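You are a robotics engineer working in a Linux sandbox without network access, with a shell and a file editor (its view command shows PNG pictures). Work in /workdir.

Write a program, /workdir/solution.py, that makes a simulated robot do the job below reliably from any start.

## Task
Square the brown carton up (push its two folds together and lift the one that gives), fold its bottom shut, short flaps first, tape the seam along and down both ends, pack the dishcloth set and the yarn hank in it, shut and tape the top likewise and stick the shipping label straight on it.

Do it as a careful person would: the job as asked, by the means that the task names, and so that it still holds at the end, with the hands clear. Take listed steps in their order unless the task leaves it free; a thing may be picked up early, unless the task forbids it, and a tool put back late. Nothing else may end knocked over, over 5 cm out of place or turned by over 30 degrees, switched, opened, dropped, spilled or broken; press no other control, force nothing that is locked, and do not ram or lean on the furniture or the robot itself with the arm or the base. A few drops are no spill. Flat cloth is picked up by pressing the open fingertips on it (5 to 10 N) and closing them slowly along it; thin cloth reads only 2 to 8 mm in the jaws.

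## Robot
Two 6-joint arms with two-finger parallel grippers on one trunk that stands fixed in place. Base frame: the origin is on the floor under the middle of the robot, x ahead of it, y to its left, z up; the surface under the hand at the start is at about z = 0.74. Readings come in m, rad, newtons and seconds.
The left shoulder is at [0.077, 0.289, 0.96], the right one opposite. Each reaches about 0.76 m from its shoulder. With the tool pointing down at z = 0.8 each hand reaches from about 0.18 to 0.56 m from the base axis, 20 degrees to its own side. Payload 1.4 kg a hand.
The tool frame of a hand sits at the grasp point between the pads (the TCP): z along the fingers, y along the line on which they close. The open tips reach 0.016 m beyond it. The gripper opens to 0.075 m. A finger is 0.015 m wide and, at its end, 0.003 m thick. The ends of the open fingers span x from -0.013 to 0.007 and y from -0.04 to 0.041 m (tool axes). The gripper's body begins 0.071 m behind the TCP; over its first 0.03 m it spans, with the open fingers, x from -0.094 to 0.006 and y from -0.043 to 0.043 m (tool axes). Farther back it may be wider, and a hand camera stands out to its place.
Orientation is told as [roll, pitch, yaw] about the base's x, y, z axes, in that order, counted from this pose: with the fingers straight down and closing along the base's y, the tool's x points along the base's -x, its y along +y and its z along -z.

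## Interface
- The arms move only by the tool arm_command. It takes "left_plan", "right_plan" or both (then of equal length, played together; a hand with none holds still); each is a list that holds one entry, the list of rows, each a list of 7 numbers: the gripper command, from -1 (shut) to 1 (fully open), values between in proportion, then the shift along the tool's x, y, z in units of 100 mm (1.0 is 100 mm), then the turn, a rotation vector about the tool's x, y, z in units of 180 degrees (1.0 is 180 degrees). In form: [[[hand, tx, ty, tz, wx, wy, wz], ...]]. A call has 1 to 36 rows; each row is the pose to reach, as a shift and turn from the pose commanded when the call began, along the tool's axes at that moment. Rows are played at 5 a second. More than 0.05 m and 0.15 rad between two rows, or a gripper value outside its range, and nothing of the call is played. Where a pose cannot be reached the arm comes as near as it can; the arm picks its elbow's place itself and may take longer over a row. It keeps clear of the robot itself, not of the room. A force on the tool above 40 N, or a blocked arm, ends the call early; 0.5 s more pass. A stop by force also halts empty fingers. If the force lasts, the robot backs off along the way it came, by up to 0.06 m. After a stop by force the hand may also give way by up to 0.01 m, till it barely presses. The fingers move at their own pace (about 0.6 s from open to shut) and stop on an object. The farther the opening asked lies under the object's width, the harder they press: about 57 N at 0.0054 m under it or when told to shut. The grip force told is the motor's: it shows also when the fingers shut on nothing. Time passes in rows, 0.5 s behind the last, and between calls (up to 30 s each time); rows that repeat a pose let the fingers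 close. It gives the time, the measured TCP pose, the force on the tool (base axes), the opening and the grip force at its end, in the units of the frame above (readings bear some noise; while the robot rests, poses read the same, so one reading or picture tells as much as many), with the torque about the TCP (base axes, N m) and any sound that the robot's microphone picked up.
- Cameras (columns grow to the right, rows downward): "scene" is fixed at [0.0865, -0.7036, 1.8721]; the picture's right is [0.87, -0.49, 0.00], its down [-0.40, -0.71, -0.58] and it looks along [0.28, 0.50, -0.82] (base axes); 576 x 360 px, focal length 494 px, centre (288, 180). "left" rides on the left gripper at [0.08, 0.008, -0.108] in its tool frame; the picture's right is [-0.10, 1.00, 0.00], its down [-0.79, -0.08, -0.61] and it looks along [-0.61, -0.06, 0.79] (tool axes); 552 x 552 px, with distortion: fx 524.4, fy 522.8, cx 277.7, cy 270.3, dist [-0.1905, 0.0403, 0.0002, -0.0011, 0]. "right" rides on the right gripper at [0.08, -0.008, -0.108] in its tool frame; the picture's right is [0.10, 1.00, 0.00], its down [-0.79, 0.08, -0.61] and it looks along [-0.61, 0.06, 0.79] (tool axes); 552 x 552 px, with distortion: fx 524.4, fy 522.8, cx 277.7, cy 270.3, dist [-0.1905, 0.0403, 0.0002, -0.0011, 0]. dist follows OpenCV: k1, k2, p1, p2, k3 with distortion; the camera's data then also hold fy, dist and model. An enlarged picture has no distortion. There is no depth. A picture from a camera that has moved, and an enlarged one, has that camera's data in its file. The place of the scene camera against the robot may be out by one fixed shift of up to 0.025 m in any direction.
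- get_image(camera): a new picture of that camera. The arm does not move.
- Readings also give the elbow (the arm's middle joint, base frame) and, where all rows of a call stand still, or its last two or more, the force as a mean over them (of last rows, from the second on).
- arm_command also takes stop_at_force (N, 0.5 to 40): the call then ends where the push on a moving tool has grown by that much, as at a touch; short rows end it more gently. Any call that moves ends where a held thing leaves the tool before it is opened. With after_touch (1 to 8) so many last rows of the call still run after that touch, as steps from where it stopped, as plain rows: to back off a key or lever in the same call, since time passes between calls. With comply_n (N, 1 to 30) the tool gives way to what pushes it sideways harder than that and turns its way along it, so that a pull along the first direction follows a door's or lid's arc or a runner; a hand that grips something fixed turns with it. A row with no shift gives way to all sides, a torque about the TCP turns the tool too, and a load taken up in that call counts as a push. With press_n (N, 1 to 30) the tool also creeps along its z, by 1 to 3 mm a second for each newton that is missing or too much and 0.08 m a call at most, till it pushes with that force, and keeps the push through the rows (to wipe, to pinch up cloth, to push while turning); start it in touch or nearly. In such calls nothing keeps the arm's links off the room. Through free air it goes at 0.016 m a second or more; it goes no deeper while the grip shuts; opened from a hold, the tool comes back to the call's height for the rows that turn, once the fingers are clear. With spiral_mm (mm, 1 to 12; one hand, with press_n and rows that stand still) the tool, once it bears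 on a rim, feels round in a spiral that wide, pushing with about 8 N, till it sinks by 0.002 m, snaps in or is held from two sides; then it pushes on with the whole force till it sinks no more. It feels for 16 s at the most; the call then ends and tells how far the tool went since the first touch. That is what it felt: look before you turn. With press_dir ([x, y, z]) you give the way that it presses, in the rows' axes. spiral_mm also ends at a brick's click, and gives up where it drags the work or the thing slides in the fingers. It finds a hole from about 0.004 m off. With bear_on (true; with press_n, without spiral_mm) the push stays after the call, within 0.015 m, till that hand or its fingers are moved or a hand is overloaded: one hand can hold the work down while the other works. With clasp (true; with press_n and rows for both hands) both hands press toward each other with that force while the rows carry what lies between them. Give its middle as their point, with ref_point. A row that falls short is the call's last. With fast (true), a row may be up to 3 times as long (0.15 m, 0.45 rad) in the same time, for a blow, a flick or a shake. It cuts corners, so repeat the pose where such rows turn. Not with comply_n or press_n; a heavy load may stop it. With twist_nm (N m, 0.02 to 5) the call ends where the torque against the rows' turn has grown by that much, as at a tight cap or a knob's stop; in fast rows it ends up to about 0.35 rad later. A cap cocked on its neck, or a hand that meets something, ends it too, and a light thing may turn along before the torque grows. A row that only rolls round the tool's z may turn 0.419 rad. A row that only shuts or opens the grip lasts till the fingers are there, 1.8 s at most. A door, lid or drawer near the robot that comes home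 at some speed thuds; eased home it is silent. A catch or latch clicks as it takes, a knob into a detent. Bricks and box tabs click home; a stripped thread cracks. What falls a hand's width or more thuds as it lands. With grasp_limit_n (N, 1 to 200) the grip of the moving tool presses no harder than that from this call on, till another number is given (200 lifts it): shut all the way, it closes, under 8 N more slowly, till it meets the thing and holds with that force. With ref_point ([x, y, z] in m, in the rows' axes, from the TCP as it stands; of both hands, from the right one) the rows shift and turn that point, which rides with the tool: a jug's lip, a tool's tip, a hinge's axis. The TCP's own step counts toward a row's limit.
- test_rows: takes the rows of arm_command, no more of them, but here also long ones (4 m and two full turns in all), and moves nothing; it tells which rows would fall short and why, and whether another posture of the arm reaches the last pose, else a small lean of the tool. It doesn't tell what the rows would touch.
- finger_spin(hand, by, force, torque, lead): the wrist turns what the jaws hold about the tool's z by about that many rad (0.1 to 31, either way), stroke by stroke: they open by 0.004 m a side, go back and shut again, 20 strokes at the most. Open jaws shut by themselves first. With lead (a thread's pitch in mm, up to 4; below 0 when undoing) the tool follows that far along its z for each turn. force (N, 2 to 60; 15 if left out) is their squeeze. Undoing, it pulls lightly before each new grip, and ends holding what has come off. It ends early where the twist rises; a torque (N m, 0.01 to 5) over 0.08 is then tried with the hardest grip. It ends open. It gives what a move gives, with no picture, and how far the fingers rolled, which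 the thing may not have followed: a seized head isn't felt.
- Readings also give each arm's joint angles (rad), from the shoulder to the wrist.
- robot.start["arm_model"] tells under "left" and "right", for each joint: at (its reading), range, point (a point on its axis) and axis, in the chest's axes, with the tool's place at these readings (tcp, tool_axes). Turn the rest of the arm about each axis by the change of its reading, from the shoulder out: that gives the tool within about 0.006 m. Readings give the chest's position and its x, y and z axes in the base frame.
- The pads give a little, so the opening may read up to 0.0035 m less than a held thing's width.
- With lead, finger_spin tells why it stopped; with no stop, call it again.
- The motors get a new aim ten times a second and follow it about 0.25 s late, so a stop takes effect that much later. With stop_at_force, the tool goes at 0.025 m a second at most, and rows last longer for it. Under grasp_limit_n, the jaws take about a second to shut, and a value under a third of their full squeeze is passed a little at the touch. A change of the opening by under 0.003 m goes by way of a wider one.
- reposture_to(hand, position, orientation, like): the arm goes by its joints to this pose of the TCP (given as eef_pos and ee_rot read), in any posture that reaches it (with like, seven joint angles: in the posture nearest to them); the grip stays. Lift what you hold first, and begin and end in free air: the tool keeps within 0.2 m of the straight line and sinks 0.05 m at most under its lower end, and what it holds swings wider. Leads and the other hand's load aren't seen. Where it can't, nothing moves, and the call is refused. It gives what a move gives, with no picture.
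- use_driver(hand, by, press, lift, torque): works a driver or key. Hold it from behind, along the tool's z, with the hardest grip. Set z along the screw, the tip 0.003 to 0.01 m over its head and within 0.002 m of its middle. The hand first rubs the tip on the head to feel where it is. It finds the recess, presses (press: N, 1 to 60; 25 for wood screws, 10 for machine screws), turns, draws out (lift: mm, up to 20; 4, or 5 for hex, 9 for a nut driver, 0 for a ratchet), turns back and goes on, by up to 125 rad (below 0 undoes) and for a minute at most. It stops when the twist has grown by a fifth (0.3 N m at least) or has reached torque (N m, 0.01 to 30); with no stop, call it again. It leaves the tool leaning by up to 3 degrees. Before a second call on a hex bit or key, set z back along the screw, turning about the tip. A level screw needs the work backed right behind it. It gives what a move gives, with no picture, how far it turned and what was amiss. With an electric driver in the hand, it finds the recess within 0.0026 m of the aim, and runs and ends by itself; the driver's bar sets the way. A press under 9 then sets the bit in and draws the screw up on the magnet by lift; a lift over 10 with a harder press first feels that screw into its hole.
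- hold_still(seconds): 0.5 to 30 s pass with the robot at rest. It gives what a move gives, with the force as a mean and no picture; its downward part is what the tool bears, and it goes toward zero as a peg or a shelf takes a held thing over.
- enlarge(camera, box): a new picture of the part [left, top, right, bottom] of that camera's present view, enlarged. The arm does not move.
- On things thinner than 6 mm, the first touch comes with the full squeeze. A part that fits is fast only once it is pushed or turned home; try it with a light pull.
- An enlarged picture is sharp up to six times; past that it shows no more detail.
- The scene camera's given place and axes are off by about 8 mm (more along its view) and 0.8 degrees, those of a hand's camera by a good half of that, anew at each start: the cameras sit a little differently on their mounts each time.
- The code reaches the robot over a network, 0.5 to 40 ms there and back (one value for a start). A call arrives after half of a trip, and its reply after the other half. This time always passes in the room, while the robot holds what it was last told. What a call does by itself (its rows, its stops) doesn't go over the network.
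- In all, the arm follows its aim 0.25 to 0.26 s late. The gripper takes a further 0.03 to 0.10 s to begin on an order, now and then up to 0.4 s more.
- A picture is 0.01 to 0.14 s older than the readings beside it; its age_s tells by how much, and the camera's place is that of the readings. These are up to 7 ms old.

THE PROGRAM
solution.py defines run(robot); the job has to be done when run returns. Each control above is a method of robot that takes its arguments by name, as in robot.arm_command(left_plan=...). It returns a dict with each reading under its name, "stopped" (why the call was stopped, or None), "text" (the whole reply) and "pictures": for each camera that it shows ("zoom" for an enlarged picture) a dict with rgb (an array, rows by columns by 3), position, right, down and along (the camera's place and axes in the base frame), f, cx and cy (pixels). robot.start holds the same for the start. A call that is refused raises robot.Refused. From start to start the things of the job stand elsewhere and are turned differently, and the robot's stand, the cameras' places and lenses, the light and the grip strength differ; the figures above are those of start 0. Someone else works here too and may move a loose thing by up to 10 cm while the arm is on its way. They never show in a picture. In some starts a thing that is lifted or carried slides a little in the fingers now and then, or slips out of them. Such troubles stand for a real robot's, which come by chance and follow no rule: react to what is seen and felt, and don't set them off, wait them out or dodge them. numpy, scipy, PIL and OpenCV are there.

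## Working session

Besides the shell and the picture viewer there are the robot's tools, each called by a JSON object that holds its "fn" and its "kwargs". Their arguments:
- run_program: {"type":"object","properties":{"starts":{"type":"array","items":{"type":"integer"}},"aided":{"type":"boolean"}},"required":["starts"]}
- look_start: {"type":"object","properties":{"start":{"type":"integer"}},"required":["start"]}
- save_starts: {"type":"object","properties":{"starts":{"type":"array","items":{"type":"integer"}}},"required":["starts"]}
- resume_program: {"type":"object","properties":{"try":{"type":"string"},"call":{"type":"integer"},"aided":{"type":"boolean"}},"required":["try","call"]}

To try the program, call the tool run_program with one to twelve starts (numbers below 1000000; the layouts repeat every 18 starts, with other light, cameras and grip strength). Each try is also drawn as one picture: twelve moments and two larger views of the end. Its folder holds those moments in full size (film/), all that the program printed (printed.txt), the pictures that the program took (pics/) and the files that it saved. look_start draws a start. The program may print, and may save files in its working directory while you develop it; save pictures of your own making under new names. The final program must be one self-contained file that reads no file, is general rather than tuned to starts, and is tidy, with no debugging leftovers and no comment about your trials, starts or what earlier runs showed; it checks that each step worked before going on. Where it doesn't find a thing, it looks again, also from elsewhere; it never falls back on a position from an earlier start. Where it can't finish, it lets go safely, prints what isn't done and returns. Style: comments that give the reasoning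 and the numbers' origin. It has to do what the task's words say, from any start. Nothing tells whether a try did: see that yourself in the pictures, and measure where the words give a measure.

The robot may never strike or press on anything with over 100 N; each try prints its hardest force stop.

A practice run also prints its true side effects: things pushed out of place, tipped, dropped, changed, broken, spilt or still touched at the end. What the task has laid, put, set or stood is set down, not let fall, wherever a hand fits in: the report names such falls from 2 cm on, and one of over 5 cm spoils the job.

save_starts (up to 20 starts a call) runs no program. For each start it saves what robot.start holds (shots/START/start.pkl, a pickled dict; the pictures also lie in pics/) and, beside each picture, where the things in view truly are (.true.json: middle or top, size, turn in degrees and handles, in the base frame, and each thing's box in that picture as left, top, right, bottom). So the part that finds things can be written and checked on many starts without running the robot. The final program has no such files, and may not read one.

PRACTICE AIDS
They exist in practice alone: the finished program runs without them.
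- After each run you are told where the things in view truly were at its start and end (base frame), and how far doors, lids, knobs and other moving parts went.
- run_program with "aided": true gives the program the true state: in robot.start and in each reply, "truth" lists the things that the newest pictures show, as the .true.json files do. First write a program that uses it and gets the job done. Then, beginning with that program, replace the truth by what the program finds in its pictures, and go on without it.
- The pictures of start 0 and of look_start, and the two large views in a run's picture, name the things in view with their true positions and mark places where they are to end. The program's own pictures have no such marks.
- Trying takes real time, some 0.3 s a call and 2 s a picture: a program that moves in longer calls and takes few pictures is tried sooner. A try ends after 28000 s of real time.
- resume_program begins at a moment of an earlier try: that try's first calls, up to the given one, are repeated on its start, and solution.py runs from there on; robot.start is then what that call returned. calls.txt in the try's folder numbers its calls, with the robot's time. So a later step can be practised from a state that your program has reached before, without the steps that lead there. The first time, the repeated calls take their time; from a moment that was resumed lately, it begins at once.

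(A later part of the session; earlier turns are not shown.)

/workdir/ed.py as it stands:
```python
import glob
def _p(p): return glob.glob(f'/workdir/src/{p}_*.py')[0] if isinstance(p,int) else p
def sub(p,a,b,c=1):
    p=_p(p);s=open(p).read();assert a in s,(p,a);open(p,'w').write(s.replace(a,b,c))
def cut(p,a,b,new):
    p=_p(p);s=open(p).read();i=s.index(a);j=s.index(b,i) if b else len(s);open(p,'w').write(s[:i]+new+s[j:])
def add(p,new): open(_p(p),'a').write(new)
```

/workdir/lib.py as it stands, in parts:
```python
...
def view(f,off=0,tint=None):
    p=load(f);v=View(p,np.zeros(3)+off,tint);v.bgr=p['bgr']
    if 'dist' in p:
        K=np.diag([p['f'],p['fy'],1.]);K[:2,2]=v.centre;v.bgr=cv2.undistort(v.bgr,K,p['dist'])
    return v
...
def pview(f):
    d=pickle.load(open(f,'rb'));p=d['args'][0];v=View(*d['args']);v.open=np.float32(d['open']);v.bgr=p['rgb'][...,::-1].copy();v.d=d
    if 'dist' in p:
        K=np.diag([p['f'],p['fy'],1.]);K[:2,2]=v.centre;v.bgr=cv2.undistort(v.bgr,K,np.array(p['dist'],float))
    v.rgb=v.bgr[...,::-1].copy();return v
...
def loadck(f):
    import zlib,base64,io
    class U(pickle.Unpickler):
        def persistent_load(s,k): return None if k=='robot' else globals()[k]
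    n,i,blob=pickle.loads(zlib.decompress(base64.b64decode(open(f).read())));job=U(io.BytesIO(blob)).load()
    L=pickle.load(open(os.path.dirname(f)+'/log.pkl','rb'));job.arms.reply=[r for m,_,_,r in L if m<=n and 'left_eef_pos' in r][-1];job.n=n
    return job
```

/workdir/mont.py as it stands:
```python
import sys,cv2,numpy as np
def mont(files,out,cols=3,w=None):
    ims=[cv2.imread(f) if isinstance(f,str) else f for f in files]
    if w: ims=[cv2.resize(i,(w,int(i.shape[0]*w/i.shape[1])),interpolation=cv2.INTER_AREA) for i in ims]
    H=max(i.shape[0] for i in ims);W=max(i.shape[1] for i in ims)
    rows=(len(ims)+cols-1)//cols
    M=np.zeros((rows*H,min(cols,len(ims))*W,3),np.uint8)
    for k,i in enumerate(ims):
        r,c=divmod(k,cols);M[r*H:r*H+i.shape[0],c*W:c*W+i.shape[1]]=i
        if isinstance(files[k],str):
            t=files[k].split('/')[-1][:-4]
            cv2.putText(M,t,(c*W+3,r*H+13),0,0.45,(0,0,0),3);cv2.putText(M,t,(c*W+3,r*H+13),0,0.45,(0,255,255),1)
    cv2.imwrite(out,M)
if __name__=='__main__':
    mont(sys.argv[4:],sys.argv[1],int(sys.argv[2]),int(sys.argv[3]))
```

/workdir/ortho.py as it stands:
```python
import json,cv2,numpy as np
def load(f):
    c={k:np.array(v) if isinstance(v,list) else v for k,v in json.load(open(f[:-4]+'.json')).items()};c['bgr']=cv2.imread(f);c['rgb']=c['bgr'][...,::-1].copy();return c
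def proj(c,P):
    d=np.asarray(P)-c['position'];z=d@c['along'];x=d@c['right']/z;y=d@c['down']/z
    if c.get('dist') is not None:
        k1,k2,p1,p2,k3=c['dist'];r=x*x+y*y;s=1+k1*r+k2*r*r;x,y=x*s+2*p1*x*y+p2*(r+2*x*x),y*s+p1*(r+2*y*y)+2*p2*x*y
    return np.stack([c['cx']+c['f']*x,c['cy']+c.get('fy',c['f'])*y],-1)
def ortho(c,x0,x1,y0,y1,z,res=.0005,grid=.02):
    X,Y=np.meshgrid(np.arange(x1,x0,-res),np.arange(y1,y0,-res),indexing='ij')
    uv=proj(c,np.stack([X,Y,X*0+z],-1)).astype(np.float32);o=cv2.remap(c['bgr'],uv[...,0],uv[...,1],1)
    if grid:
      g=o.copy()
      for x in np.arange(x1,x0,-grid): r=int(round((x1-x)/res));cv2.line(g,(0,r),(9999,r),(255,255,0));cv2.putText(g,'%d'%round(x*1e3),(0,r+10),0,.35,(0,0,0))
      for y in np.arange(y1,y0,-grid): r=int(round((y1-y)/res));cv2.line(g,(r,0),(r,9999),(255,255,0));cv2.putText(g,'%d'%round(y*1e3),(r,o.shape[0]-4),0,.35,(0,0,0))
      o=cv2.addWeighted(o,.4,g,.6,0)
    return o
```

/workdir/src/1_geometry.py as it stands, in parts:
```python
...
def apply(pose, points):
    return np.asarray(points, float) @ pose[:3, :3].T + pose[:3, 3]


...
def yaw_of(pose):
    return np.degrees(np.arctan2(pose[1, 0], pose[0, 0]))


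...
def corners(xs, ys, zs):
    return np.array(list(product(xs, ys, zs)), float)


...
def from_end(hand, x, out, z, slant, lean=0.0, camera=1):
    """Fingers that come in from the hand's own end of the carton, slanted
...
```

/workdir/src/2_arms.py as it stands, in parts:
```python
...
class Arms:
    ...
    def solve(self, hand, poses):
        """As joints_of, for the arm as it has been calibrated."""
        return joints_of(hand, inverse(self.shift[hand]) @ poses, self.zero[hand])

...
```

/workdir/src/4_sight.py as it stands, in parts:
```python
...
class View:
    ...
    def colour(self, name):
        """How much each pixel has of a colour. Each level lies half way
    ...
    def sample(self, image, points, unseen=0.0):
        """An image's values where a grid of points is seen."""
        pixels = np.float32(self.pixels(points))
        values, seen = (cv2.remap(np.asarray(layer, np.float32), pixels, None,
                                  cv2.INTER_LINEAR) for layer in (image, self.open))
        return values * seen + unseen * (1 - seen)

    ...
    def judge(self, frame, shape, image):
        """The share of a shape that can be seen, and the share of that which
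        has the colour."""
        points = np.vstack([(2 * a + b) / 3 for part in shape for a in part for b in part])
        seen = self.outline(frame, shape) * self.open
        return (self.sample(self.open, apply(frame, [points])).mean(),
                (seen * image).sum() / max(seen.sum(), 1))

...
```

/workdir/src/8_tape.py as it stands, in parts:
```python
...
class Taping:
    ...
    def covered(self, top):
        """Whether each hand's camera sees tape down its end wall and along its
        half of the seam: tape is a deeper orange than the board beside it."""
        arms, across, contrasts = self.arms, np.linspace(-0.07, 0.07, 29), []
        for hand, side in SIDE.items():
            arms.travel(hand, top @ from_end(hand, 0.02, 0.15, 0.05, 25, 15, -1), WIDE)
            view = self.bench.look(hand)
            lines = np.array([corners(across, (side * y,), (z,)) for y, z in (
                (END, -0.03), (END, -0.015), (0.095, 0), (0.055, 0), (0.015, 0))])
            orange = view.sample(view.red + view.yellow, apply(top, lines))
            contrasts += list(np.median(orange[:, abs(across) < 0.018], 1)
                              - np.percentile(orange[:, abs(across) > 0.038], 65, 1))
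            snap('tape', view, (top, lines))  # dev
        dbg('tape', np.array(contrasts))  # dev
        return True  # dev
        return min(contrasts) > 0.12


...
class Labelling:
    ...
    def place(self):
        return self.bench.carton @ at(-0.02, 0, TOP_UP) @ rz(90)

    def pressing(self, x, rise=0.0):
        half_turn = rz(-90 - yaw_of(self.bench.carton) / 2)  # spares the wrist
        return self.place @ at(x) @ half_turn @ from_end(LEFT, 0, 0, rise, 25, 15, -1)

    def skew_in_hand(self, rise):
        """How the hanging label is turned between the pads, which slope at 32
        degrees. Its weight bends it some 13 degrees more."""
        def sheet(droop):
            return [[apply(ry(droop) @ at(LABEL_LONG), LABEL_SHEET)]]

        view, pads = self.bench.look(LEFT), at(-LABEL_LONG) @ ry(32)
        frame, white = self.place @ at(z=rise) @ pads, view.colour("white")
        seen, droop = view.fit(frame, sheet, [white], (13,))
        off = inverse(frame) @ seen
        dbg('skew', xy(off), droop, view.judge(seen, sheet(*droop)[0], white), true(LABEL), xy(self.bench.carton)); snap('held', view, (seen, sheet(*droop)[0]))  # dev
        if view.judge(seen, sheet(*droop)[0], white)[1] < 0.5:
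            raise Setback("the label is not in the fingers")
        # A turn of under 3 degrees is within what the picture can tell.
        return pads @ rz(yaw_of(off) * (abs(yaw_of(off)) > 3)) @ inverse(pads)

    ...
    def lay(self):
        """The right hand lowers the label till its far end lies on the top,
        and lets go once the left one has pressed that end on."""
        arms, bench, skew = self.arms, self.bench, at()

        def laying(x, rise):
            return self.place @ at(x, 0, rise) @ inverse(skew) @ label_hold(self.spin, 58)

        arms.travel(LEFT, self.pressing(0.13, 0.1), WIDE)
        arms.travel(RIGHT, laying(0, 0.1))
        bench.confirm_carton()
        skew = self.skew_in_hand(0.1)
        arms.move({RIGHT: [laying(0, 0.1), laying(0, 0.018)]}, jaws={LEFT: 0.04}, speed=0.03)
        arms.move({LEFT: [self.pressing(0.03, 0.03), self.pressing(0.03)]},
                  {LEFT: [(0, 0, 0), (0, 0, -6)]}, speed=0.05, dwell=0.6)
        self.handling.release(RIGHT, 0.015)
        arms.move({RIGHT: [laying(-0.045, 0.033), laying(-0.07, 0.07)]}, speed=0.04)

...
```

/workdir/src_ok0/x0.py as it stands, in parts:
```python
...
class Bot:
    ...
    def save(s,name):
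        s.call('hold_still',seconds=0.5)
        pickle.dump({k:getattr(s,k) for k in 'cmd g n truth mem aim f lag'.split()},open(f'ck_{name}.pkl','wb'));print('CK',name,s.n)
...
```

```bash
cd /workdir && cat > t_lab.py <<'EOF'
from lib import *
for s in (19,22,27,31,33,35):
    job=loadck(f'runs/067_start{s}/ck18'); L=job.labelling; b=job.bench
    frame=L.place@at(z=0.1)@at(-LABEL_LONG)@ry(32); pts=apply(frame@ry(13)@at(LABEL_LONG),LABEL_SHEET)
    ht=rz(-90-yaw_of(b.carton)/2)
    for name,pose in (('old',L.pressing(0.13,0.1)),)+tuple((f'x{x} o{o} z{z}',L.place@ht@from_end(LEFT,x,o,z,25,15,-1)) for x,o,z in ((0,.13,.1),(-0.02,.13,.1),(-0.02,0.1,0.12))):
        cam=pose@b.mounts[LEFT]; l=apply(inverse(cam),pts); px=278+524*l[:,:2]/l[:,2:]
        print(s,round(yaw_of(b.carton)),name,px.round().astype(int).tolist(),round(float(job.arms.solve(LEFT,pose)[1]),2))
EOF
python3 t_lab.py; rm -f v/a.png; python3 mont.py v/a.png 4 380 runs/067_start{19,22,27,35}/dbg_*_held.jpg
```

```text
19 -4 old [[355, 389], [235, 428], [312, 208], [176, 247]] 0.8
19 -4 x0 o0.13 z0.1 [[363, 386], [243, 425], [321, 205], [185, 245]] 0.8
19 -4 x-0.02 o0.13 z0.1 [[394, 376], [275, 414], [356, 194], [221, 233]] 0.82
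19 -4 x-0.02 o0.1 z0.12 [[385, 329], [259, 369], [344, 130], [200, 169]] 0.76
22 1 old [[368, 383], [247, 424], [320, 201], [183, 244]] 0.77
22 1 x0 o0.13 z0.1 [[367, 384], [246, 425], [319, 202], [182, 245]] 0.77
22 1 x-0.02 o0.13 z0.1 [[398, 373], [278, 414], [354, 191], [219, 233]] 0.79
22 1 x-0.02 o0.1 z0.12 [[390, 325], [263, 368], [342, 124], [197, 169]] 0.73
27 -28 old [[292, 409], [166, 443], [271, 223], [128, 247]] 0.41
27 -28 x0 o0.13 z0.1 [[341, 394], [221, 427], [326, 210], [190, 232]] 0.4
27 -28 x-0.02 o0.13 z0.1 [[372, 384], [254, 416], [359, 200], [227, 221]] 0.39
27 -28 x-0.02 o0.1 z0.12 [[362, 338], [237, 368], [348, 137], [206, 154]] 0.49
31 -29 old [[291, 410], [165, 444], [272, 224], [129, 247]] 0.39
31 -29 x0 o0.13 z0.1 [[342, 395], [222, 427], [328, 211], [193, 232]] 0.46
31 -29 x-0.02 o0.13 z0.1 [[373, 384], [255, 416], [362, 200], [230, 220]] 0.5
31 -29 x-0.02 o0.1 z0.12 [[363, 338], [238, 368], [351, 137], [209, 154]] 0.45
33 -26 old [[299, 406], [174, 441], [276, 221], [135, 246]] 0.57
33 -26 x0 o0.13 z0.1 [[344, 392], [224, 425], [326, 209], [191, 232]] 0.57
33 -26 x-0.02 o0.13 z0.1 [[375, 382], [257, 414], [360, 198], [228, 221]] 0.58
33 -26 x-0.02 o0.1 z0.12 [[365, 336], [240, 367], [349, 135], [207, 155]] 0.61
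35 -24 old [[303, 405], [178, 440], [278, 221], [137, 247]] 0.26
35 -24 x0 o0.13 z0.1 [[345, 393], [224, 426], [325, 209], [189, 234]] 0.23
35 -24 x-0.02 o0.13 z0.1 [[376, 382], [257, 415], [359, 198], [226, 222]] 0.21
35 -24 x-0.02 o0.1 z0.12 [[366, 336], [240, 368], [348, 135], [205, 156]] 0.32
```

View /workdir/v/a.png

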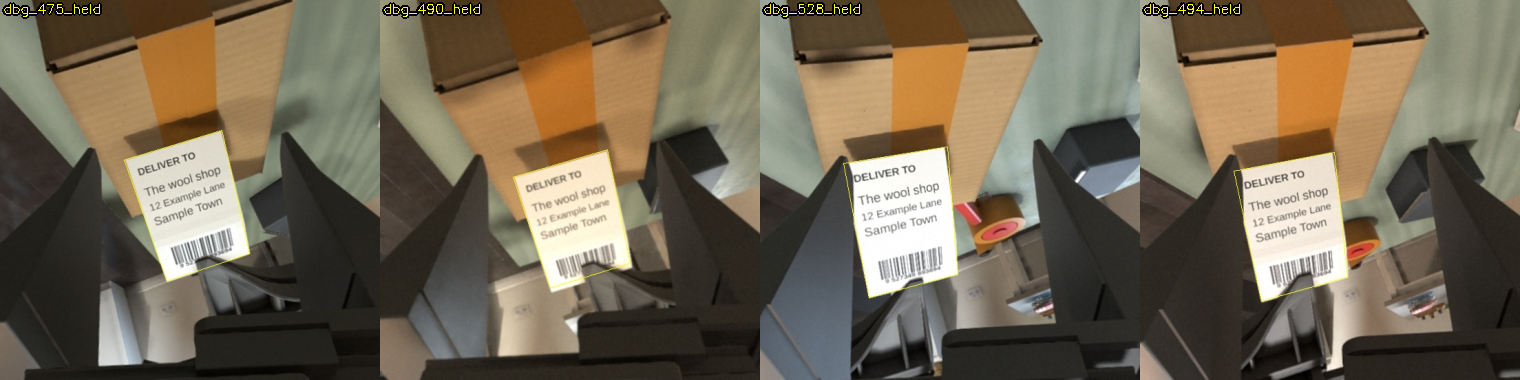

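```bash
cd /workdir && cat > /tmp/e.py <<'EOF'
from ed import *
sub(8,'''    def pressing(self, x, rise=0.0):
        half_turn = rz(-90 - yaw_of(self.bench.carton) / 2)  # spares the wrist
        return self.place @ at(x) @ half_turn @ from_end(LEFT, 0, 0, rise, 25, 15, -1)''','''    def pressing(self, x, rise=0.0, back=0.0):
        half_turn = rz(-90 - yaw_of(self.bench.carton) / 2)  # spares the wrist
        return self.place @ at(x) @ half_turn @ from_end(LEFT, 0, back, rise, 25, 15, -1)''')
sub(8,"self.pressing(0.13, 0.1), WIDE)","self.pressing(0, 0.1, back=0.13), WIDE)  # to look between the fingers")
sub(8,'''        return pads @ rz(yaw_of(off) * (abs(yaw_of(off)) > 3)) @ inverse(pads)''','''        plain = abs(yaw_of(off)) > 3 and abs(droop[0] - 7) < 12
        return pads @ rz(yaw_of(off) * plain) @ inverse(pads)''')
sub(8,"[white], (13,))","[white], (7,))")
sub(8,"bends it some 13 degrees more","bends it some 7 degrees more")
sub(8,'''        # A turn of under 3 degrees is within what the picture can tell.
''','''        # A turn of under 3 degrees is within what the picture can tell, and
        # a far different droop means that something hides an edge.
''')
sub(8,'''        half of the seam: tape is a deeper orange than the board beside it."""''','''        half of the seam: it is a deeper orange than the board beside it, or gleams."""''')
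sub(8,'''            orange = view.sample(view.red + view.yellow, apply(top, lines))
            contrasts += list(np.median(orange[:, abs(across) < 0.018], 1)
                              - np.percentile(orange[:, abs(across) > 0.038], 65, 1))
''','''            tones = np.array([view.sample(image, apply(top, lines))
                              for image in (view.red + view.yellow, view.light)])
            contrasts += list(np.max(np.percentile(tones[..., abs(across) < 0.018], 65, -1)
                                     - np.percentile(tones[..., abs(across) > 0.038], 65, -1), 0))
''')
sub(8,"        return True  # dev\n","")
EOF
python3 /tmp/e.py 2>&1 | tail -3; ls runs/067_start33 | grep -E 'packed|_tape' ; sed -n '/^def snap/,/^def [a-r]/p' dev.py | head -30; cat src/7_carton.py
```

```text
dbg_095_find_tape.jpg
dbg_095_find_tape.pkl
dbg_096_find_tape.jpg
dbg_096_find_tape.pkl
dbg_272_find_tape.jpg
dbg_272_find_tape.pkl
dbg_302_find_tape.jpg
dbg_302_find_tape.pkl
dbg_318_tape.jpg
dbg_318_tape.pkl
dbg_320_tape.jpg
dbg_320_tape.pkl
dbg_368_packed.jpg
dbg_368_packed.pkl
dbg_398_packed.jpg
dbg_398_packed.pkl
dbg_459_find_tape.jpg
dbg_459_find_tape.pkl
dbg_472_find_tape.jpg
dbg_472_find_tape.pkl
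dbg_473_find_tape.jpg
dbg_473_find_tape.pkl
dbg_484_find_tape.jpg
dbg_484_find_tape.pkl
dbg_514_find_tape.jpg
dbg_514_find_tape.pkl
dbg_531_tape.jpg
dbg_531_tape.pkl
dbg_533_tape.jpg
dbg_533_tape.pkl
def snap(tag, view, *overlays, extra=None):
    im = view.rgb[..., ::-1].copy()
    for frame, shape in overlays:
        for p in shape: cv2.polylines(im, [cv2.convexHull(np.int32(np.clip(view.pixels(apply(frame, p)), -9999, 9999)))], True, (0, 255, 255), 1)
    cv2.imwrite(f'dbg_{SPY.n:03d}_{tag}.jpg', im)
    pickle.dump(dict(args=view.args, open=view.open > 0, extra=extra, truth=SPY.truth, n=SPY.n, reply=[l[3] for l in SPY.log if 'left_eef_pos' in l[3]][-1], frames=[o[0] for o in overlays]), open(f'dbg_{SPY.n:03d}_{tag}.pkl', 'wb'))
def _patch(cls, name):
    def deco(f):
        old = getattr(cls, name); setattr(cls, name, lambda s, *a, **k: f(old, s, *a, **k))
    return deco
@_patch(View, '__init__')
def _(old, s, p, *a):
    old(s, p, *a); s.rgb = p['rgb'].copy(); s.args = (p, np.copy(a[0]), a[1])
    if 'dist' in p:
        K = np.diag([p['f'], p['fy'], 1.]); K[:2, 2] = s.centre; s.rgb = cv2.undistort(s.rgb, K, np.array(p['dist'], float))
@_patch(View, 'settle')
def _(old, s, name, *a):
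    f = old(s, name, *a); dbg('find', name, 'hand' if s.size[0] > 400 else 'scene', xy(f), str(true(name))[:75])
    snap('find_' + name[:4], s, *([(f, l[1]) for l in THINGS[name].looks] if f is not None else []), extra=(name, *a)); return f
_warned = set()
@_patch(Arms, '_command')
def _(old, s, hand, pose, push):
    q, m = s.solve(hand, pose)
    if m < -.03 and (SPY.n // 10, where(), hand) not in _warned: _warned.add((SPY.n // 10, where(), hand)); dbg('WARN reach', where(), hand, q.round(2), m)
    return old(s, hand, pose, push)
@_patch(Arms, '_route')
def _(old, s, hand, goal, opening):
    t = time.process_time(); r = old(s, hand, goal, opening); g = s.gaps(hand, r, opening)
    names = [n for n, b in s.room.items() for _ in b] + ['beam', 'arm']; ends = s.gaps(hand, np.array([s.joints(hand), goal]), opening).min(0)
    bad = np.minimum(ends, .02) - g.min(0)
# ------------------------------------------------- shaping and moving the carton

def along(frame, x=0.0, y=0.0, z=0.0):
    """A force given in a frame's axes."""
    return frame[:3, :3] @ (x, y, z)


# Fingers are set down this far beside a fold. The left ones stay there, since
# they chatter when they slide; the right ones push the carton against them.
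BESIDE = 0.014


class Carton:
    """Squares the carton up, turns it, and folds its flaps."""

    def __init__(self, arms, bench):
        self.arms, self.bench = arms, bench

    # ---- while it is flat

    def slide(self, goal):
        """Slide the flat carton toward a frame under both hands' fingertips,
        whose pads hold better on it than it does on the table."""
        arms, middle = self.arms, at(y=-BROAD / 2)
        start = self.bench.carton @ middle
        turn = wrap(yaw_of(goal) - yaw_of(start))
        share = 1 / np.ceil(abs(turn) / 60 + 1e-6)  # more would cross the arms
        end = blend(start, goal @ middle, share)

        def spot(hand, ahead, aside):
            return apply(rz(-yaw_of(start) - share * turn / 2), (ahead, aside * SIDE[hand], 0.012))

        def poses(hand, ahead, aside, lean):
            places = [apply(blend(start, end, s), spot(hand, ahead, aside))
                      for s in np.linspace(0, 1, 6)]
            return np.array([tips_at(*place, heading=bearing(hand, places[3]), lean=lean)
                             for place in places])

        def drag(hand):
            """Pressed with 3 N, the carton takes 2 N a hand to slide."""
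            ways = np.gradient(paths[hand][:, :3, 3], axis=0)
            return 2 * ways / (length(ways)[:, None] + 0.0005) + (0, 0, -3)

        paths = {}
        for hand in SIDE:
            options = [option for option in product((0, 0.03, 0.06), (0.1, 0.13), range(0, 41, 5))
                       if abs(spot(hand, *option[:2])[0]) < TUBE - 0.02]
            paths[hand] = poses(hand, *arms.choose(
                hand, options, partial(poses, hand), 0, (FLAT, "table", "arm"),
                lambda ahead, aside, lean: 6 * (ahead - aside) + abs(lean - 15) / 100))
            arms.travel(hand, raised(paths[hand][0], 0.05), 0)
        arms.move(each(lambda hand: paths[hand][0]), each(lambda hand: (0, 0, -3)), speed=0.06)
        arms.move(paths, each(drag), speed=0.05, dwell=0.4)
        arms.move(push=each(lambda hand: 0.0))
        arms.move(each(lambda hand: raised(paths[hand][-1], 0.07)))
        self.bench.note(FLAT, end @ inverse(middle))

    @staticmethod
    def at_left_fold(frame, heading, roll, back=0.0, height=0.002):
        """The shut left fingers, laid so far over that only their very end
        meets the fold. It then bears on the lower layer, as it must: pushed
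        on the upper one, the carton is only pressed flatter."""
        return frame @ tips_at(0, LONG / 2 + 0.002 + back, height, heading=heading, roll=-roll)

    @staticmethod
    def at_right_fold(frame, lean, angle, back=0.0, rise=0.0):
        """The shut right fingers, upright beside the fold that gives."""
        _, y, z = apply(at(y=-LONG / 2) @ rx(-angle), (0, -BROAD, 0))
        return frame @ tips_at(0, y - 0.004 - back, max(z - 0.005, 0.002) + rise, lean=lean)

    @staticmethod
    def astride_right_fold(frame, lean, angle, back=0.0, rise=0.0):
        """The right fingers, 0.05 m open, one on either side of that fold."""
        _, y, z = apply(at(y=-LONG / 2) @ rx(-angle), (0, -BROAD, 0))
        return (frame @ tips_at(0, y - 0.005 - back, z - 0.018 + rise, lean=lean, roll=30)
                @ at(y=0.025))

    def _stop_left_fold(self, frame):
        """Bring the left fingers over the left fold; returns their poses."""
        def poses(*option):
            return [self.at_left_fold(frame, *option, back) for back in (0, 0.01)]
        option = self.arms.choose(LEFT, product((0, 15, -15), (50,)), poses, 0,
                                  (FLAT, "table", "arm"), lambda heading, _: abs(heading) / 100)
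        left = partial(self.at_left_fold, frame, *option)
        self.arms.travel(LEFT, left(0, 0.06), 0)
        return left

    def push_folds_together(self):
        """Squeeze the flat carton between its folds and lift the right one."""
        arms, frame = self.arms, self.bench.carton @ at(y=BESIDE)
        left = self._stop_left_fold(frame)
        lean, = arms.choose(
            RIGHT, product(range(0, 41, 5)),
            lambda lean: [self.at_right_fold(frame, lean, a, 2 * BESIDE) for a in (0, 30, 75)],
            0, (FLAT, "table"), lambda lean: lean / 100)
        right = partial(self.at_right_fold, frame, lean)
        arms.travel(RIGHT, right(0, 2 * BESIDE, 0.06), 0)
        self.bench.confirm_carton()
        arms.move({LEFT: left(), RIGHT: right(0, 2 * BESIDE)},
                  each(lambda hand: (0, 0, -1.5)), speed=0.05)
        dbg('table', arms.tips(LEFT, frame), arms.tips(RIGHT, frame))  # dev
        if any(arms.tips(hand, frame)[2] > 0.009 for hand in SIDE):
            raise Setback("the fingers did not get down beside the folds")

        def squeeze(angle, force, speed=0.04, dwell=0.0):
            diagonal = apply(rx(-angle), (0, BROAD, 0)) + (0, LONG, 0)
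            _, y, z = force * diagonal / length(diagonal)
            arms.move({LEFT: left(), RIGHT: right(angle)},
                      {LEFT: along(frame, 0, -y, -1.5), RIGHT: along(frame, 0, y, z)},
                      speed=speed, dwell=dwell)
            dbg('sq', angle, force, arms.tips(LEFT, frame), arms.tips(RIGHT, frame), arms.reply['left_force'][1], arms.reply['right_force'][1], true().split('wall')[1][:4])  # dev

        arms.move({RIGHT: right(0)}, {RIGHT: (0, 0, -0.5)}, speed=0.025)
        squeeze(2, 6)
        if length(arms.tips(LEFT) - arms.tips(RIGHT)) < LONG + BROAD - 0.015:
            raise Setback("a finger rode over its fold")
        squeeze(8, 14, 0.02)
        # The creases give at about 20 N. Lifted first, the fold keeps the push
        # that is stored in the arms from flinging it open.
        squeeze(22, 19)
        squeeze(22, 26)
        # The creases' torque stays about the same while the lever grows.
        for angle, force in ((30, 14), (40, 9), (55, 6), (75, 4)):
            squeeze(angle, force)
        squeeze(75, 3, dwell=3)
        arms.move({LEFT: left(), RIGHT: [right(a) for a in (60, 45, 30)]}, speed=0.06)
        arms.move({LEFT: [left(0.02, 0.005), left(0.03, 0.06)],
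                   RIGHT: [right(30, 0.025), right(30, 0.03, 0.08)]}, speed=0.08)
        return self._sprung_back(frame, 45)

    def fold_over(self, angle):
        """Board springs back by about a third, so the end walls are pushed as
        far past square as they go (135 degrees), and held till they have set."""
        arms, frame = self.arms, self.bench.carton @ at(y=BESIDE)
        left = self._stop_left_fold(frame)
        lean, = arms.choose(
            RIGHT, product(range(0, 41, 5)),
            lambda lean: [self.astride_right_fold(frame, lean, a, rise=0.02)
                          for a in (angle, 90, 120, 145)],
            0.05, (FLAT, "table", "arm"), lambda lean: lean / 50)
        right = partial(self.astride_right_fold, frame, lean)
        arms.travel(RIGHT, right(angle, 2 * BESIDE, 0.06), 0.05)
        self.bench.confirm_carton()
        arms.move({LEFT: left(), RIGHT: right(angle, 2 * BESIDE, 0.01)}, {LEFT: (0, 0, -1.5)},
                  speed=0.05)
        arms.move({RIGHT: [right(angle, BESIDE + 0.005), right(angle)]}, speed=0.04)
        arms.move({RIGHT: [right(a) for a in np.linspace(angle, 92, 5)]},
                  {LEFT: along(frame, 0, -3, -1), RIGHT: along(frame, 0, 3, -1)}, speed=0.05)
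        arms.move({RIGHT: [right(100), right(110)]}, {RIGHT: along(frame, 0, 3, -6)}, speed=0.05)
        # From here the push goes down into the table, and the left hand is in
        # the wall's way.
        arms.move({LEFT: [left(0.03, 0.01), left(0.11, 0.06)]})
        arms.move({RIGHT: [right(a) for a in (120, 130, 140)]}, {RIGHT: (0, 0, -5)},
                  speed=0.05, dwell=7)
        dbg('140', true())  # dev
        arms.move({RIGHT: [right(a, 0, 0.005) for a in np.linspace(130, 86, 5)]}, speed=0.06)
        arms.move({RIGHT: [right(86, 0.012, 0.02), right(86, 0.03, 0.06)]}, speed=0.08)
        return self._sprung_back(frame, 88)

    def _sprung_back(self, frame, angle):
        self.bench.note_carton(frame, tube(angle))
        return angle

    # ---- once it is square

    def carry(self, goal, height, new_height=None):
        """Clamp the carton between its end walls, at a height, and set it down
        at a frame. With a new height, which the clamped points are to end at,
        it also goes a quarter turn head over heels, away from the robot."""
        arms, start = self.arms, self.bench.carton
        tumble = 0 if new_height is None else 90
        lift = 0.02 if tumble else 0.01
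        shares = np.linspace(0, 1, 10)

        def clamp(hand, slant, lean, camera, share, back=0.0, rise=0.0):
            angle = np.radians(share * tumble)
            # This keeps the edge that it rolls over at the table's level.
            z = height * np.cos(angle) + (new_height or 0) * np.sin(angle)
            middle = blend(start, goal, share) @ at(z=z + rise) @ ry(share * tumble)
            return middle @ from_end(hand, 0, END + back, 0, slant, lean, camera)

        def samples(hand, *option):
            stages = [(0, 0.025), (1, 0.025)] + [(share, 0, lift) for share in shares[::3]]
            return [clamp(hand, *option, *stage) for stage in stages]

        hold, (block,) = {}, arms.room.pop(FLAT)
        for hand in SIDE:
            options = [option for option in product(
                range(15, 66, 5), np.arange(-30, 61, 6) + tumble / 2, (1, -1))
                if block.gap(place_balls(clamp(hand, *option, 0), PALM_BALLS)) > 0.015]
            hold[hand] = partial(clamp, hand, *arms.choose(
                hand, options, partial(samples, hand), 0.06, ("arm",),
                lambda slant, lean, _: abs(slant - 50) / 200 + abs(lean - tumble / 2) / 400))
        arms.room[FLAT] = [block]
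        for hand in SIDE:
            arms.travel(hand, hold[hand](0, 0.025, 0.005), 0.06)
        self.bench.confirm_carton()

        def stage(*stage):
            return each(lambda hand: hold[hand](*stage))

        def squeeze(shares):
            return each(lambda hand: [along(blend(start, goal, s), y=-7 * SIDE[hand])
                                      for s in shares])

        arms.move(stage(0, 0.012), speed=0.06)
        arms.move(stage(0), squeeze([0]), speed=0.025, dwell=0.2)
        span = length(arms.tips(LEFT) - arms.tips(RIGHT))
        dbg('clamp', span, arms.tips(LEFT, start), arms.tips(RIGHT, start))  # dev
        if not -0.02 < span - 2 * END < 0.045:  # steep fingers bear with their flanks
            arms.move(stage(0, 0.035), speed=0.05)
            raise Setback("the hands did not meet the carton's end walls")
        arms.move(each(lambda hand: [hold[hand](s, 0, lift) for s in shares]),
                  squeeze(shares), speed=0.06)
        arms.move(stage(1, 0, -0.003), squeeze([1]), speed=0.025)
        arms.move(each(lambda hand: [hold[hand](1, 0, -0.003), hold[hand](1, 0.025, 0.005)]),
                  speed=0.05)

    # ---- its flaps

    def fold_short_flaps(self, height):
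        """Push both short flaps in at once, so that the pushes cancel, and as
        far past shut as there is room, so that they spring back less."""
        arms, frame = self.arms, self.bench.carton

        def on_flap(hand, angle, rise=0.0):
            _, inward, up = apply(rx(-angle), (0, 0, 0.055))
            return frame @ from_end(hand, 0, END - inward, height - 0.0025 + up + rise,
                                    45, camera=-1)

        def arc(angles, rises=(0.0,) * 8):
            return each(lambda hand: list(map(partial(on_flap, hand), angles, rises)))

        for hand in SIDE:
            arms.travel(hand, on_flap(hand, -30), 0.06)
        self.bench.confirm_carton()
        arms.move(arc(np.linspace(-10, 119, 8)), speed=0.04, dwell=3)
        dbg('short', true())  # dev
        arms.move(arc((100, 70, 40, 0), (0, 0, 0, 0.04)), speed=0.08)

    def fold_long_flaps(self, height, begun):
        """A long flap's crease is too stiff for the light carton to stand still
        under a push. So the right hand pinches the far flap and turns it about
        its hinge, and then holds the carton by it against the left hand's push
        on the near flap. If this has been begun before, the far flap is found
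        half folded, and it keeps the short flaps down itself."""
        arms, top = self.arms, self.bench.carton @ at(z=height)
        near_hinge, opening = top @ at(-HINGE - 0.002, 0, 0.002), 0.055

        def across(rise):
            """The back of the left fingers lies level, on both short flaps."""
            return top @ at(-0.008, 0.06, rise) @ rz(-15) @ from_end(LEFT, 0, -0.12, 0, 42, 5)

        def pinching(slant, angle, back=0.0):
            return (top @ at(HINGE - 0.001) @ ry(-angle)
                    @ from_end(RIGHT, 0.001, 0.08 + back, 0.048, slant))

        def pushing(turn, angle, rise=0.0):
            """One left finger is outside the near flap, the other one over it."""
            x, _, z = apply(ry(angle), (0, 0, 0.058 - 0.01 * angle / 90))
            lean = np.interp(angle, (0, 65), (15, 0))
            return (near_hinge @ at(x, 0, z + rise) @ rz(turn)  # spares the wrist
                    @ from_end(LEFT, 0, 0, 0, 18, lean) @ at(y=-opening / 2))

        def easiest(hand, pose_of, usual):
            value, = arms.choose(hand, product(usual + np.r_[-12:13:4]),
                                 lambda value: [pose_of(value, a) for a in (0, 30, 50, 75)],
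                                 opening, (FLAT, "arm"), lambda value: abs(value - usual) / 40)
            return partial(pose_of, value)

        pinch, behind = easiest(RIGHT, pinching, 57), easiest(LEFT, pushing, -12)

        def grip():
            arms.shut(RIGHT, FULL_GRIP)
            dbg('pinch', arms.reply['left_force'], arms.opening(RIGHT), arms.tips(LEFT, top), true())  # dev
            if not 0.001 < arms.opening(RIGHT) < 0.01:
                raise Setback("the fingers missed the far flap")

        arms.travel(RIGHT, pinch(40 if begun else 4, 0.06), 0.05)
        arms.travel(LEFT, behind(-12, 0.04) if begun else across(0.1), 0)
        self.bench.confirm_carton()
        if begun:
            arms.move({RIGHT: pinch(40)}, speed=0.05)
            grip()
            arms.move({RIGHT: [pinch(56), pinch(72)]}, {RIGHT: (0, 0, -4)}, speed=0.04)
        else:
            # A short flap that stands up by more than 7 degrees jams the long ones.
            arms.move({LEFT: across(0.03), RIGHT: pinch(4, 0.05)}, speed=0.08)
            arms.move({LEFT: across(-0.006), RIGHT: pinch(4)}, {LEFT: (0, 0, -4.5)},
                      speed=0.05, dwell=0.2)
            grip()
            arms.move({RIGHT: [pinch(18), pinch(33)]}, {RIGHT: (0, 0, -3)}, speed=0.04)
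            arms.move({LEFT: [across(0.04), across(0.095)], RIGHT: [pinch(42), pinch(72)]},
                      {RIGHT: (0, 0, -4)}, speed=0.06)
        arms.move({LEFT: behind(-12, 0.04)}, jaws={LEFT: opening})
        arms.move({LEFT: behind(-12)}, speed=0.06)
        # The crease gives suddenly, so the push grows only while the flap stalls.
        angle, force = 0, 5
        for _ in range(14):
            push = along(top @ ry(angle), force)
            arms.move({LEFT: behind(angle + 12), RIGHT: pinch(72)},
                      {LEFT: push, RIGHT: (*-push[:2], -3)}, speed=0.04)
            x, _, z = apply(inverse(near_hinge) @ arms.pose(LEFT), TIP + (0, opening / 2, 0))
            gain = np.degrees(np.arctan2(x, z)) - angle
            dbg('near', round(angle + gain), force, np.hypot(x, z), true())  # dev
            angle, force = angle + gain, min(force + 2 * (gain < 6) - 1.5 * (gain > 16), 16)
            if angle > 68:
                break
        else:
            raise Setback("the near flap did not fold")
        arms.move(push={RIGHT: 0.0}, jaws={RIGHT: 0.012}, dwell=0.4)
        arms.move({RIGHT: pinch(72, 0.06)}, speed=0.06)
        arms.move({LEFT: behind(90)}, {LEFT: (0, 0, -12)}, speed=0.04, dwell=6)
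        dbg('shut', arms.tips(LEFT, top), true())  # dev
        shut = arms.tips(LEFT, top)[2] < 0.02
        arms.move({LEFT: behind(90, 0.025)}, jaws={LEFT: WIDE}, speed=0.04)
        arms.move({LEFT: behind(90, 0.075)})
        if not shut:
            raise Setback("the near flap did not go down flat")
```

```bash
cd /workdir && cat > t_pk.py <<'EOF'
from lib import *
patch=[corners((-0.02, 0.02), (-0.08, 0.08), (0,))]
across=np.linspace(-0.07, 0.07, 29)
for d in sorted(glob.glob('runs/067_*')):
    fs=sorted(glob.glob(d+'/dbg_*_packed.pkl'));v=pview(fs[0]);f=v.d['frames'][0]
    out=[v.judge(f@at(0.08),patch,v.colour('board'))[1]]
    v=pview(fs[-1]);out.append(v.judge(v.d['frames'][0],patch,v.colour('board'))[1])
    cs=[];ctrl=[]
    for i,p in enumerate(sorted(glob.glob(d+'/dbg_???_tape.pkl'))):
        v=pview(p);top=v.d['frames'][0];side=1-2*(i%2)
        lines = np.array([corners(across, (side * y,), (z,)) for y, z in ((END, -0.03), (END, -0.015), (0.095, 0), (0.055, 0), (0.015, 0),(END,-0.085))])
        tones = np.array([v.sample(image, apply(top, lines)) for image in (v.red + v.yellow, v.light)])
        c=np.max(np.percentile(tones[..., abs(across) < 0.018], 65, -1)- np.percentile(tones[..., abs(across) > 0.038], 65, -1), 0)
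        cs.append(c[:5].min())
        if i<2: ctrl.append(c[5])
    print(d[5:],'empty/yarn',np.array(out),'tape',np.array(cs),'bare',np.array(ctrl))
EOF
python3 t_pk.py; sed -n '/^\[191\]/,/^\[252\]/p' runs/067_start33/out.txt | cut -c1-170 | grep -v choose
```

```text
067_start19 empty/yarn [0.989 0.506] tape [0.429 0.483 0.444 0.642] bare [0.007 0.004]
067_start20 empty/yarn [0.996 0.191] tape [0.427 0.656 0.453 0.635] bare [-0.006  0.011]
067_start21 empty/yarn [1.    0.292] tape [0.43  0.767 0.432 0.698] bare [-0.011  0.003]
067_start22 empty/yarn [0.998 0.284] tape [0.531 0.713 0.701 0.645] bare [-0.008 -0.039]
067_start27 empty/yarn [0.993 0.353] tape [0.439 0.717 0.517 0.748] bare [-0.008  0.002]
067_start29 empty/yarn [0.996 0.521] tape [0.379 0.485 0.508 0.455] bare [ 0.001 -0.056]
067_start30 empty/yarn [0.992 0.325] tape [0.343 0.507 0.432 0.438] bare [-0.006  0.003]
067_start31 empty/yarn [0.963 0.349] tape [0.456 0.752 0.643 0.743] bare [0.005 0.001]
067_start32 empty/yarn [0.994 0.358] tape [0.456 0.685 0.5   0.784] bare [0.03  0.007]
067_start33 empty/yarn [0.999 0.468] tape [0.389 0.714 0.084 0.706] bare [0.012 0.001]
067_start35 empty/yarn [0.991 0.461] tape [0.365 0.422 0.416 0.416] bare [ 0.009 -0.018]
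[191] carton (0.401, 0.054, -0.3) upright [] iou 0.971 0.873 0.841 T mid(.401,.053,.866,.0) fw[.324,.054,.866]-89 t90 wall 89 b[66,62,0,0] t[0,0,0,1]
[194] confirm 0.96 seen 0.35
[197] pinch [0.6, -0.2, 4.7] 0.0028 [-0.039 -0.055 -0.009] T mid(.4,.052,.866,.3) fw[.324,.052,.866]-89 t90 wall 89 b[109,100,0,4] t[0,0,0,1]
[202] near 9 5 0.0567 T mid(.402,.051,.866,-0.3) fw[.326,.053,.866]-90 t90 wall 88 b[88,89,11,72] t[0,0,2,1]
[203] near 12 5.0 0.0568 T mid(.404,.051,.866,-0.8) fw[.327,.053,.866]-90 t90 wall 88 b[88,89,12,72] t[0,0,1,1]
[204] near 17 7.0 0.0568 T mid(.404,.05,.866,-0.8) fw[.327,.053,.866]-90 t90 wall 88 b[88,89,18,72] t[0,0,1,1]
[205] near 28 9.0 0.0566 T mid(.404,.05,.866,-0.8) fw[.326,.053,.866]-90 t90 wall 88 b[88,89,29,73] t[0,0,2,0]
[206] near 42 9.0 0.0567 T mid(.403,.05,.866,-1.0) fw[.326,.053,.866]-90 t90 wall 88 b[88,89,43,73] t[0,0,2,0]
[207] near 56 9.0 0.0573 T mid(.403,.05,.866,-1.0) fw[.326,.053,.866]-90 t90 wall 88 b[88,89,57,73] t[0,0,2,0]
[208] near 57 9.0 0.0576 T mid(.403,.05,.866,-1.0) fw[.326,.053,.866]-90 t90 wall 88 b[88,89,57,73] t[0,0,2,0]
[209] near 57 11.0 0.0575 T mid(.403,.05,.866,-1.0) fw[.326,.053,.866]-90 t90 wall 88 b[88,89,57,73] t[0,0,2,0]
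[210] near 56 13.0 0.0573 T mid(.403,.05,.866,-1.0) fw[.326,.053,.866]-90 t90 wall 88 b[88,89,57,73] t[0,0,2,0]
[211] near 56 15.0 0.0572 T mid(.403,.05,.866,-1.0) fw[.326,.053,.866]-90 t90 wall 88 b[88,89,57,73] t[0,0,2,0]
[212] near 56 16 0.057 T mid(.403,.05,.866,-1.0) fw[.326,.053,.866]-90 t90 wall 88 b[88,89,57,73] t[0,0,2,0]
[213] near 56 16 0.057 T mid(.403,.05,.866,-1.0) fw[.326,.053,.866]-90 t90 wall 88 b[88,89,57,73] t[0,0,2,0]
[214] near 56 16 0.0571 T mid(.403,.05,.866,-1.0) fw[.326,.053,.866]-90 t90 wall 88 b[88,89,57,73] t[0,0,2,0]
[215] near 56 16 0.0571 T mid(.403,.05,.866,-1.0) fw[.326,.053,.866]-90 t90 wall 88 b[88,89,57,73] t[0,0,2,0]
[215] SETBACK fold_long_flaps:2313>fold_long_flaps:1826 the near flap did not fold T mid(.403,.05,.866,-1.0) fw[.326,.053,.866]-90 t90 wall 88 b[88,89,57,73] t[0,0,2,0]
[222] carton (0.403, 0.051, -10.4) folded [] iou 0.847 0.907 0.920 0.840 0.907 0.920 0.840 0.907 0.920 0.848 0.907 0.920 0.840 0.907 0.920 T mid(.403,.049,.866,-10.3) fw[
[225] confirm 0.92 seen 0.12
[227] clamp 0.2341 [-0.002  0.116  0.138] [-0.001 -0.118  0.139]
[233] carton (0.402, 0.052, 3.7) folded [] iou 0.793 0.900 0.954 T fw[.325,.043,.866]-86 t90 wall 90 b[86,86,41,41] t[0,-,0,2]
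[236] confirm 0.95 seen 0.19
[238] pinch [-0.4, 0.7, 0.0] 0.0025 [-0.066 -0.013  0.106] T mid(.402,.05,.866,4.1) fw[.325,.044,.866]-85 t90 wall 90 b[86,86,40,40] t[0,0,0,1]
[242] near 30 5 0.069 T mid(.386,.053,.866,6.7) fw[.309,.043,.866]-83 t90 wall 90 b[88,89,40,72] t[0,0,3,0]
[243] near 54 3.5 0.0593 T mid(.385,.053,.866,6.7) fw[.309,.043,.866]-83 t90 wall 90 b[88,89,40,72] t[0,0,3,0]
[244] near 71 2.0 0.0518 T mid(.385,.053,.866,6.7) fw[.309,.043,.866]-83 t90 wall 90 b[88,89,40,72] t[0,0,3,0]
[247] shut [ 0.003 -0.01   0.003] T mid(.39,.048,.866,6.7) fw[.313,.039,.866]-83 t90 wall 90 b[90,90,40,90] t[0,0,1,5]
[252] carton (0.383, 0.05, 7.1) folded [] iou 0.786 0.890 0.951 T mid(.382,.048,.866,6.4) fw[.305,.04,.866]-83 t90 wall 89 b[86,88,35,51] t[0,0,2,1]
```

```bash
cd /workdir && cat > solution.py <<'EOF'
from PIL import Image
def run(robot):
    print(robot.start["text"][:700])
    Image.fromarray(robot.enlarge(camera="scene",box=[190,70,380,190])["pictures"]["zoom"]["rgb"]).save("s.png")
    Image.fromarray(robot.get_image(camera="scene")["pictures"]["scene"]["rgb"]).save("s2.png")
    Image.fromarray(robot.get_image(camera="left")["pictures"]["left"]["rgb"]).save("l.png")
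    Image.fromarray(robot.get_image(camera="right")["pictures"]["right"]["rgb"]).save("r.png")
EOF
sed -i 's/c=np.max(np.percentile.*/o=tones[0];c=np.percentile(abs(o[:,abs(across)<0.018]-np.percentile(o[:,abs(across)>0.038],65,1)[:,None]),70,1)/' t_pk.py; python3 t_pk.py | cut -c40-
```

```text
pe [0.432 0.49  0.457 0.646] bare [0.009 0.005]
pe [0.432 0.658 0.459 0.638] bare [0.011 0.015]
pe [0.431 0.769 0.434 0.699] bare [0.018 0.024]
pe [0.539 0.718 0.702 0.649] bare [0.025 0.043]
pe [0.441 0.726 0.541 0.756] bare [0.02  0.007]
pe [0.381 0.491 0.509 0.455] bare [0.016 0.064]
pe [0.345 0.508 0.434 0.439] bare [0.011 0.013]
pe [0.457 0.754 0.647 0.744] bare [0.01  0.005]
pe [0.461 0.686 0.504 0.784] bare [0.042 0.007]
pe [0.405 0.715 0.28  0.71 ] bare [0.03  0.008]
pe [0.368 0.423 0.424 0.418] bare [0.015 0.024]
```

{"fn": "resume_program", "kwargs": {"try": "067_start33", "call": 212}}

```text
start 33: the program ran to its end; ended at 376 s after 4 calls; force stops 0; side effects: parcel back bottom is still touched; parcel front bottom is still touched; picture: runs/069_start33/film.png
truly, at the start (base frame, m): brown carton middle [0.454, 0.128, 0.742], turned -72.0 degrees; dishcloth set middle [0.473, 0.404, 0.765], turned 110.0 degrees; brown carton inside top [0.412, 0.114, 0.818], turned -72.0 degrees; yarn hank middle [0.633, 0.408, 0.766], turned -98.0 degrees; shipping label middle [0.705, -0.264, 0.815], turned -108.0 degrees; brown carton back bottom flap middle [0.417, -0.042, 0.751], turned to 0.0 degrees (shut 90.0, open 0.0); brown carton left wall middle [0.443, 0.161, 0.748], turned to 2.0 degrees (shut 90.0, open 0.0); brown carton left bottom flap middle [0.363, 0.134, 0.748], turned to 0.0 degrees (shut 90.0, open 0.0); brown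 carton front bottom flap middle [0.37, 0.1, 0.742], turned to 0.0 degrees (shut 90.0, open 0.0); brown carton right bottom flap middle [0.432, -0.075, 0.744], turned to -0.0 degrees (shut 90.0, open 0.0); brown carton left top flap middle [0.524, 0.188, 0.748], turned to 0.0 degrees (shut 90.0, open 0.0); brown carton front top flap middle [0.539, 0.156, 0.742], turned to 0.0 degrees (shut 90.0, open 0.0); brown carton back wall middle [0.501, -0.015, 0.751], turned to 178.0 degrees (shut 90.0, open 0.0); brown carton right wall middle [0.512, -0.048, 0.744], turned to 2.0 degrees (shut 90.0, open 0.0); brown carton back top flap middle [0.586, 0.013, 0.751], turned to 0.0 degrees (shut 90.0, open 0.0)
truly, at the end (base frame, m): brown carton middle [0.321, 0.06, 0.866], turned -91.0 degrees; dishcloth set middle [0.463, 0.438, 0.765], turned -178.0 degrees; brown carton inside top [0.398, 0.058, 0.911], turned -91.0 degrees; yarn hank middle [0.633, 0.408, 0.766], turned -98.0 degrees; shipping label middle [0.705, -0.264, 0.815], turned -108.0 degrees; brown carton right bottom flap middle [0.397, -0.017, 0.914], turned to 89.0 degrees (shut 90.0, open 0.0); brown carton front bottom flap middle [0.353, 0.059, 0.938], turned to 57.3 degrees (shut 90.0, open 0.0); brown carton back bottom flap middle [0.438, 0.053, 0.928], turned to 73.0 degrees (shut 90.0, open 0.0); brown carton right wall middle [0.395, -0.056, 0.866], turned to 88.5 degrees (shut 90.0, open 0.0); brown carton left bottom flap middle [0.399, 0.13, 0.914], turned to 88.4 degrees (shut 90.0, open 0.0); brown carton back wall middle [0.475, 0.052, 0.866], turned to 91.5 degrees (shut 90.0, open 0.0); brown carton left wall middle [0.401, 0.168, 0.866], turned to 88.5 degrees (shut 90.0, open 0.0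); brown carton right top flap middle [0.395, -0.056, 0.781], turned to 0.0 degrees (shut 90.0, open 0.0); brown carton back top flap middle [0.475, 0.052, 0.778], turned to 0.2 degrees (shut 90.0, open 0.0); red tape gun middle [0.469, -0.344, 0.769], turned -63.0 degrees; label feeder middle [0.73, -0.273, 0.777], turned -108.0 degrees
truly, parts that move: brown carton back bottom flap turns from 90 (shut) to 0 (open) degrees: 0 at the start, 0 to 73 on the way, 73 at the end; brown carton left wall turns from 90 (shut) to 0 (open) degrees: 2 at the start, 2 to 135 on the way, 88.5 at the end; brown carton left bottom flap turns from 90 (shut) to 0 (open) degrees: 0 at the start, 0 to 115.5 on the way, 88.4 at the end; brown carton front bottom flap turns from 90 (shut) to 0 (open) degrees: 0 at the start, 0 to 57.3 on the way, 57.3 at the end; brown carton right bottom flap turns from 90 (shut) to 0 (open) degrees: -0 at the start, -0 to 109.2 on the way, 89 at the end; brown carton left top flap turns from 90 (shut) to 0 (open) degrees: 0 at the start, 0 to 0 on the way, 0 at the end; brown carton front top flap turns from 90 (shut) to 0 (open) degrees: 0 at the start, -0.6 to 1.8 on the way, 1.8 at the end; brown carton back wall turns from 90 (shut) to 0 (open) degrees: 178 at the start, 45 to 178 on the way, 91.5 at the end
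t: 375.1
left_eef_pos: [0.3953, 0.0577, 0.9608]
left_ee_rot: [-0.028, 0.298, 1.298]
left_force: [-7.9, 1.5, 16.3]
left_moment: [0.07, 0.51, -0.02]
left_gripper_width: 0.0552
left_grip_force: 3.2
left_joint angles: [0.408, 0.429, 0.0, 1.457, 1.183, 1.279, 1.721]
left_elbow: [0.1791, 0.248, 1.1999]
right_eef_pos: [0.4297, -0.0288, 0.9108]
right_ee_rot: [1.231, 0.284, -0.873]
right_force: [6.2, -1.5, 3.5]
right_moment: [0.18, -0.01, -0.02]
right_gripper_width: 0.0025
right_grip_force: 52.7
right_joint angles: [0.414, 0.421, 0.0, 2.484, -0.984, 1.208, 1.744]
right_elbow: [0.1766, -0.2491, 1.201]
left joints allow a turn about the tool's z of: [3.84, -0.175]
right joints allow a turn about the to
```

```bash
cd /workdir && rm -f v/a.png; R=runs/069_start33; python3 mont.py v/a.png 3 520 $R/s.png $R/l.png $R/r.png
```

```text
(no output)
```

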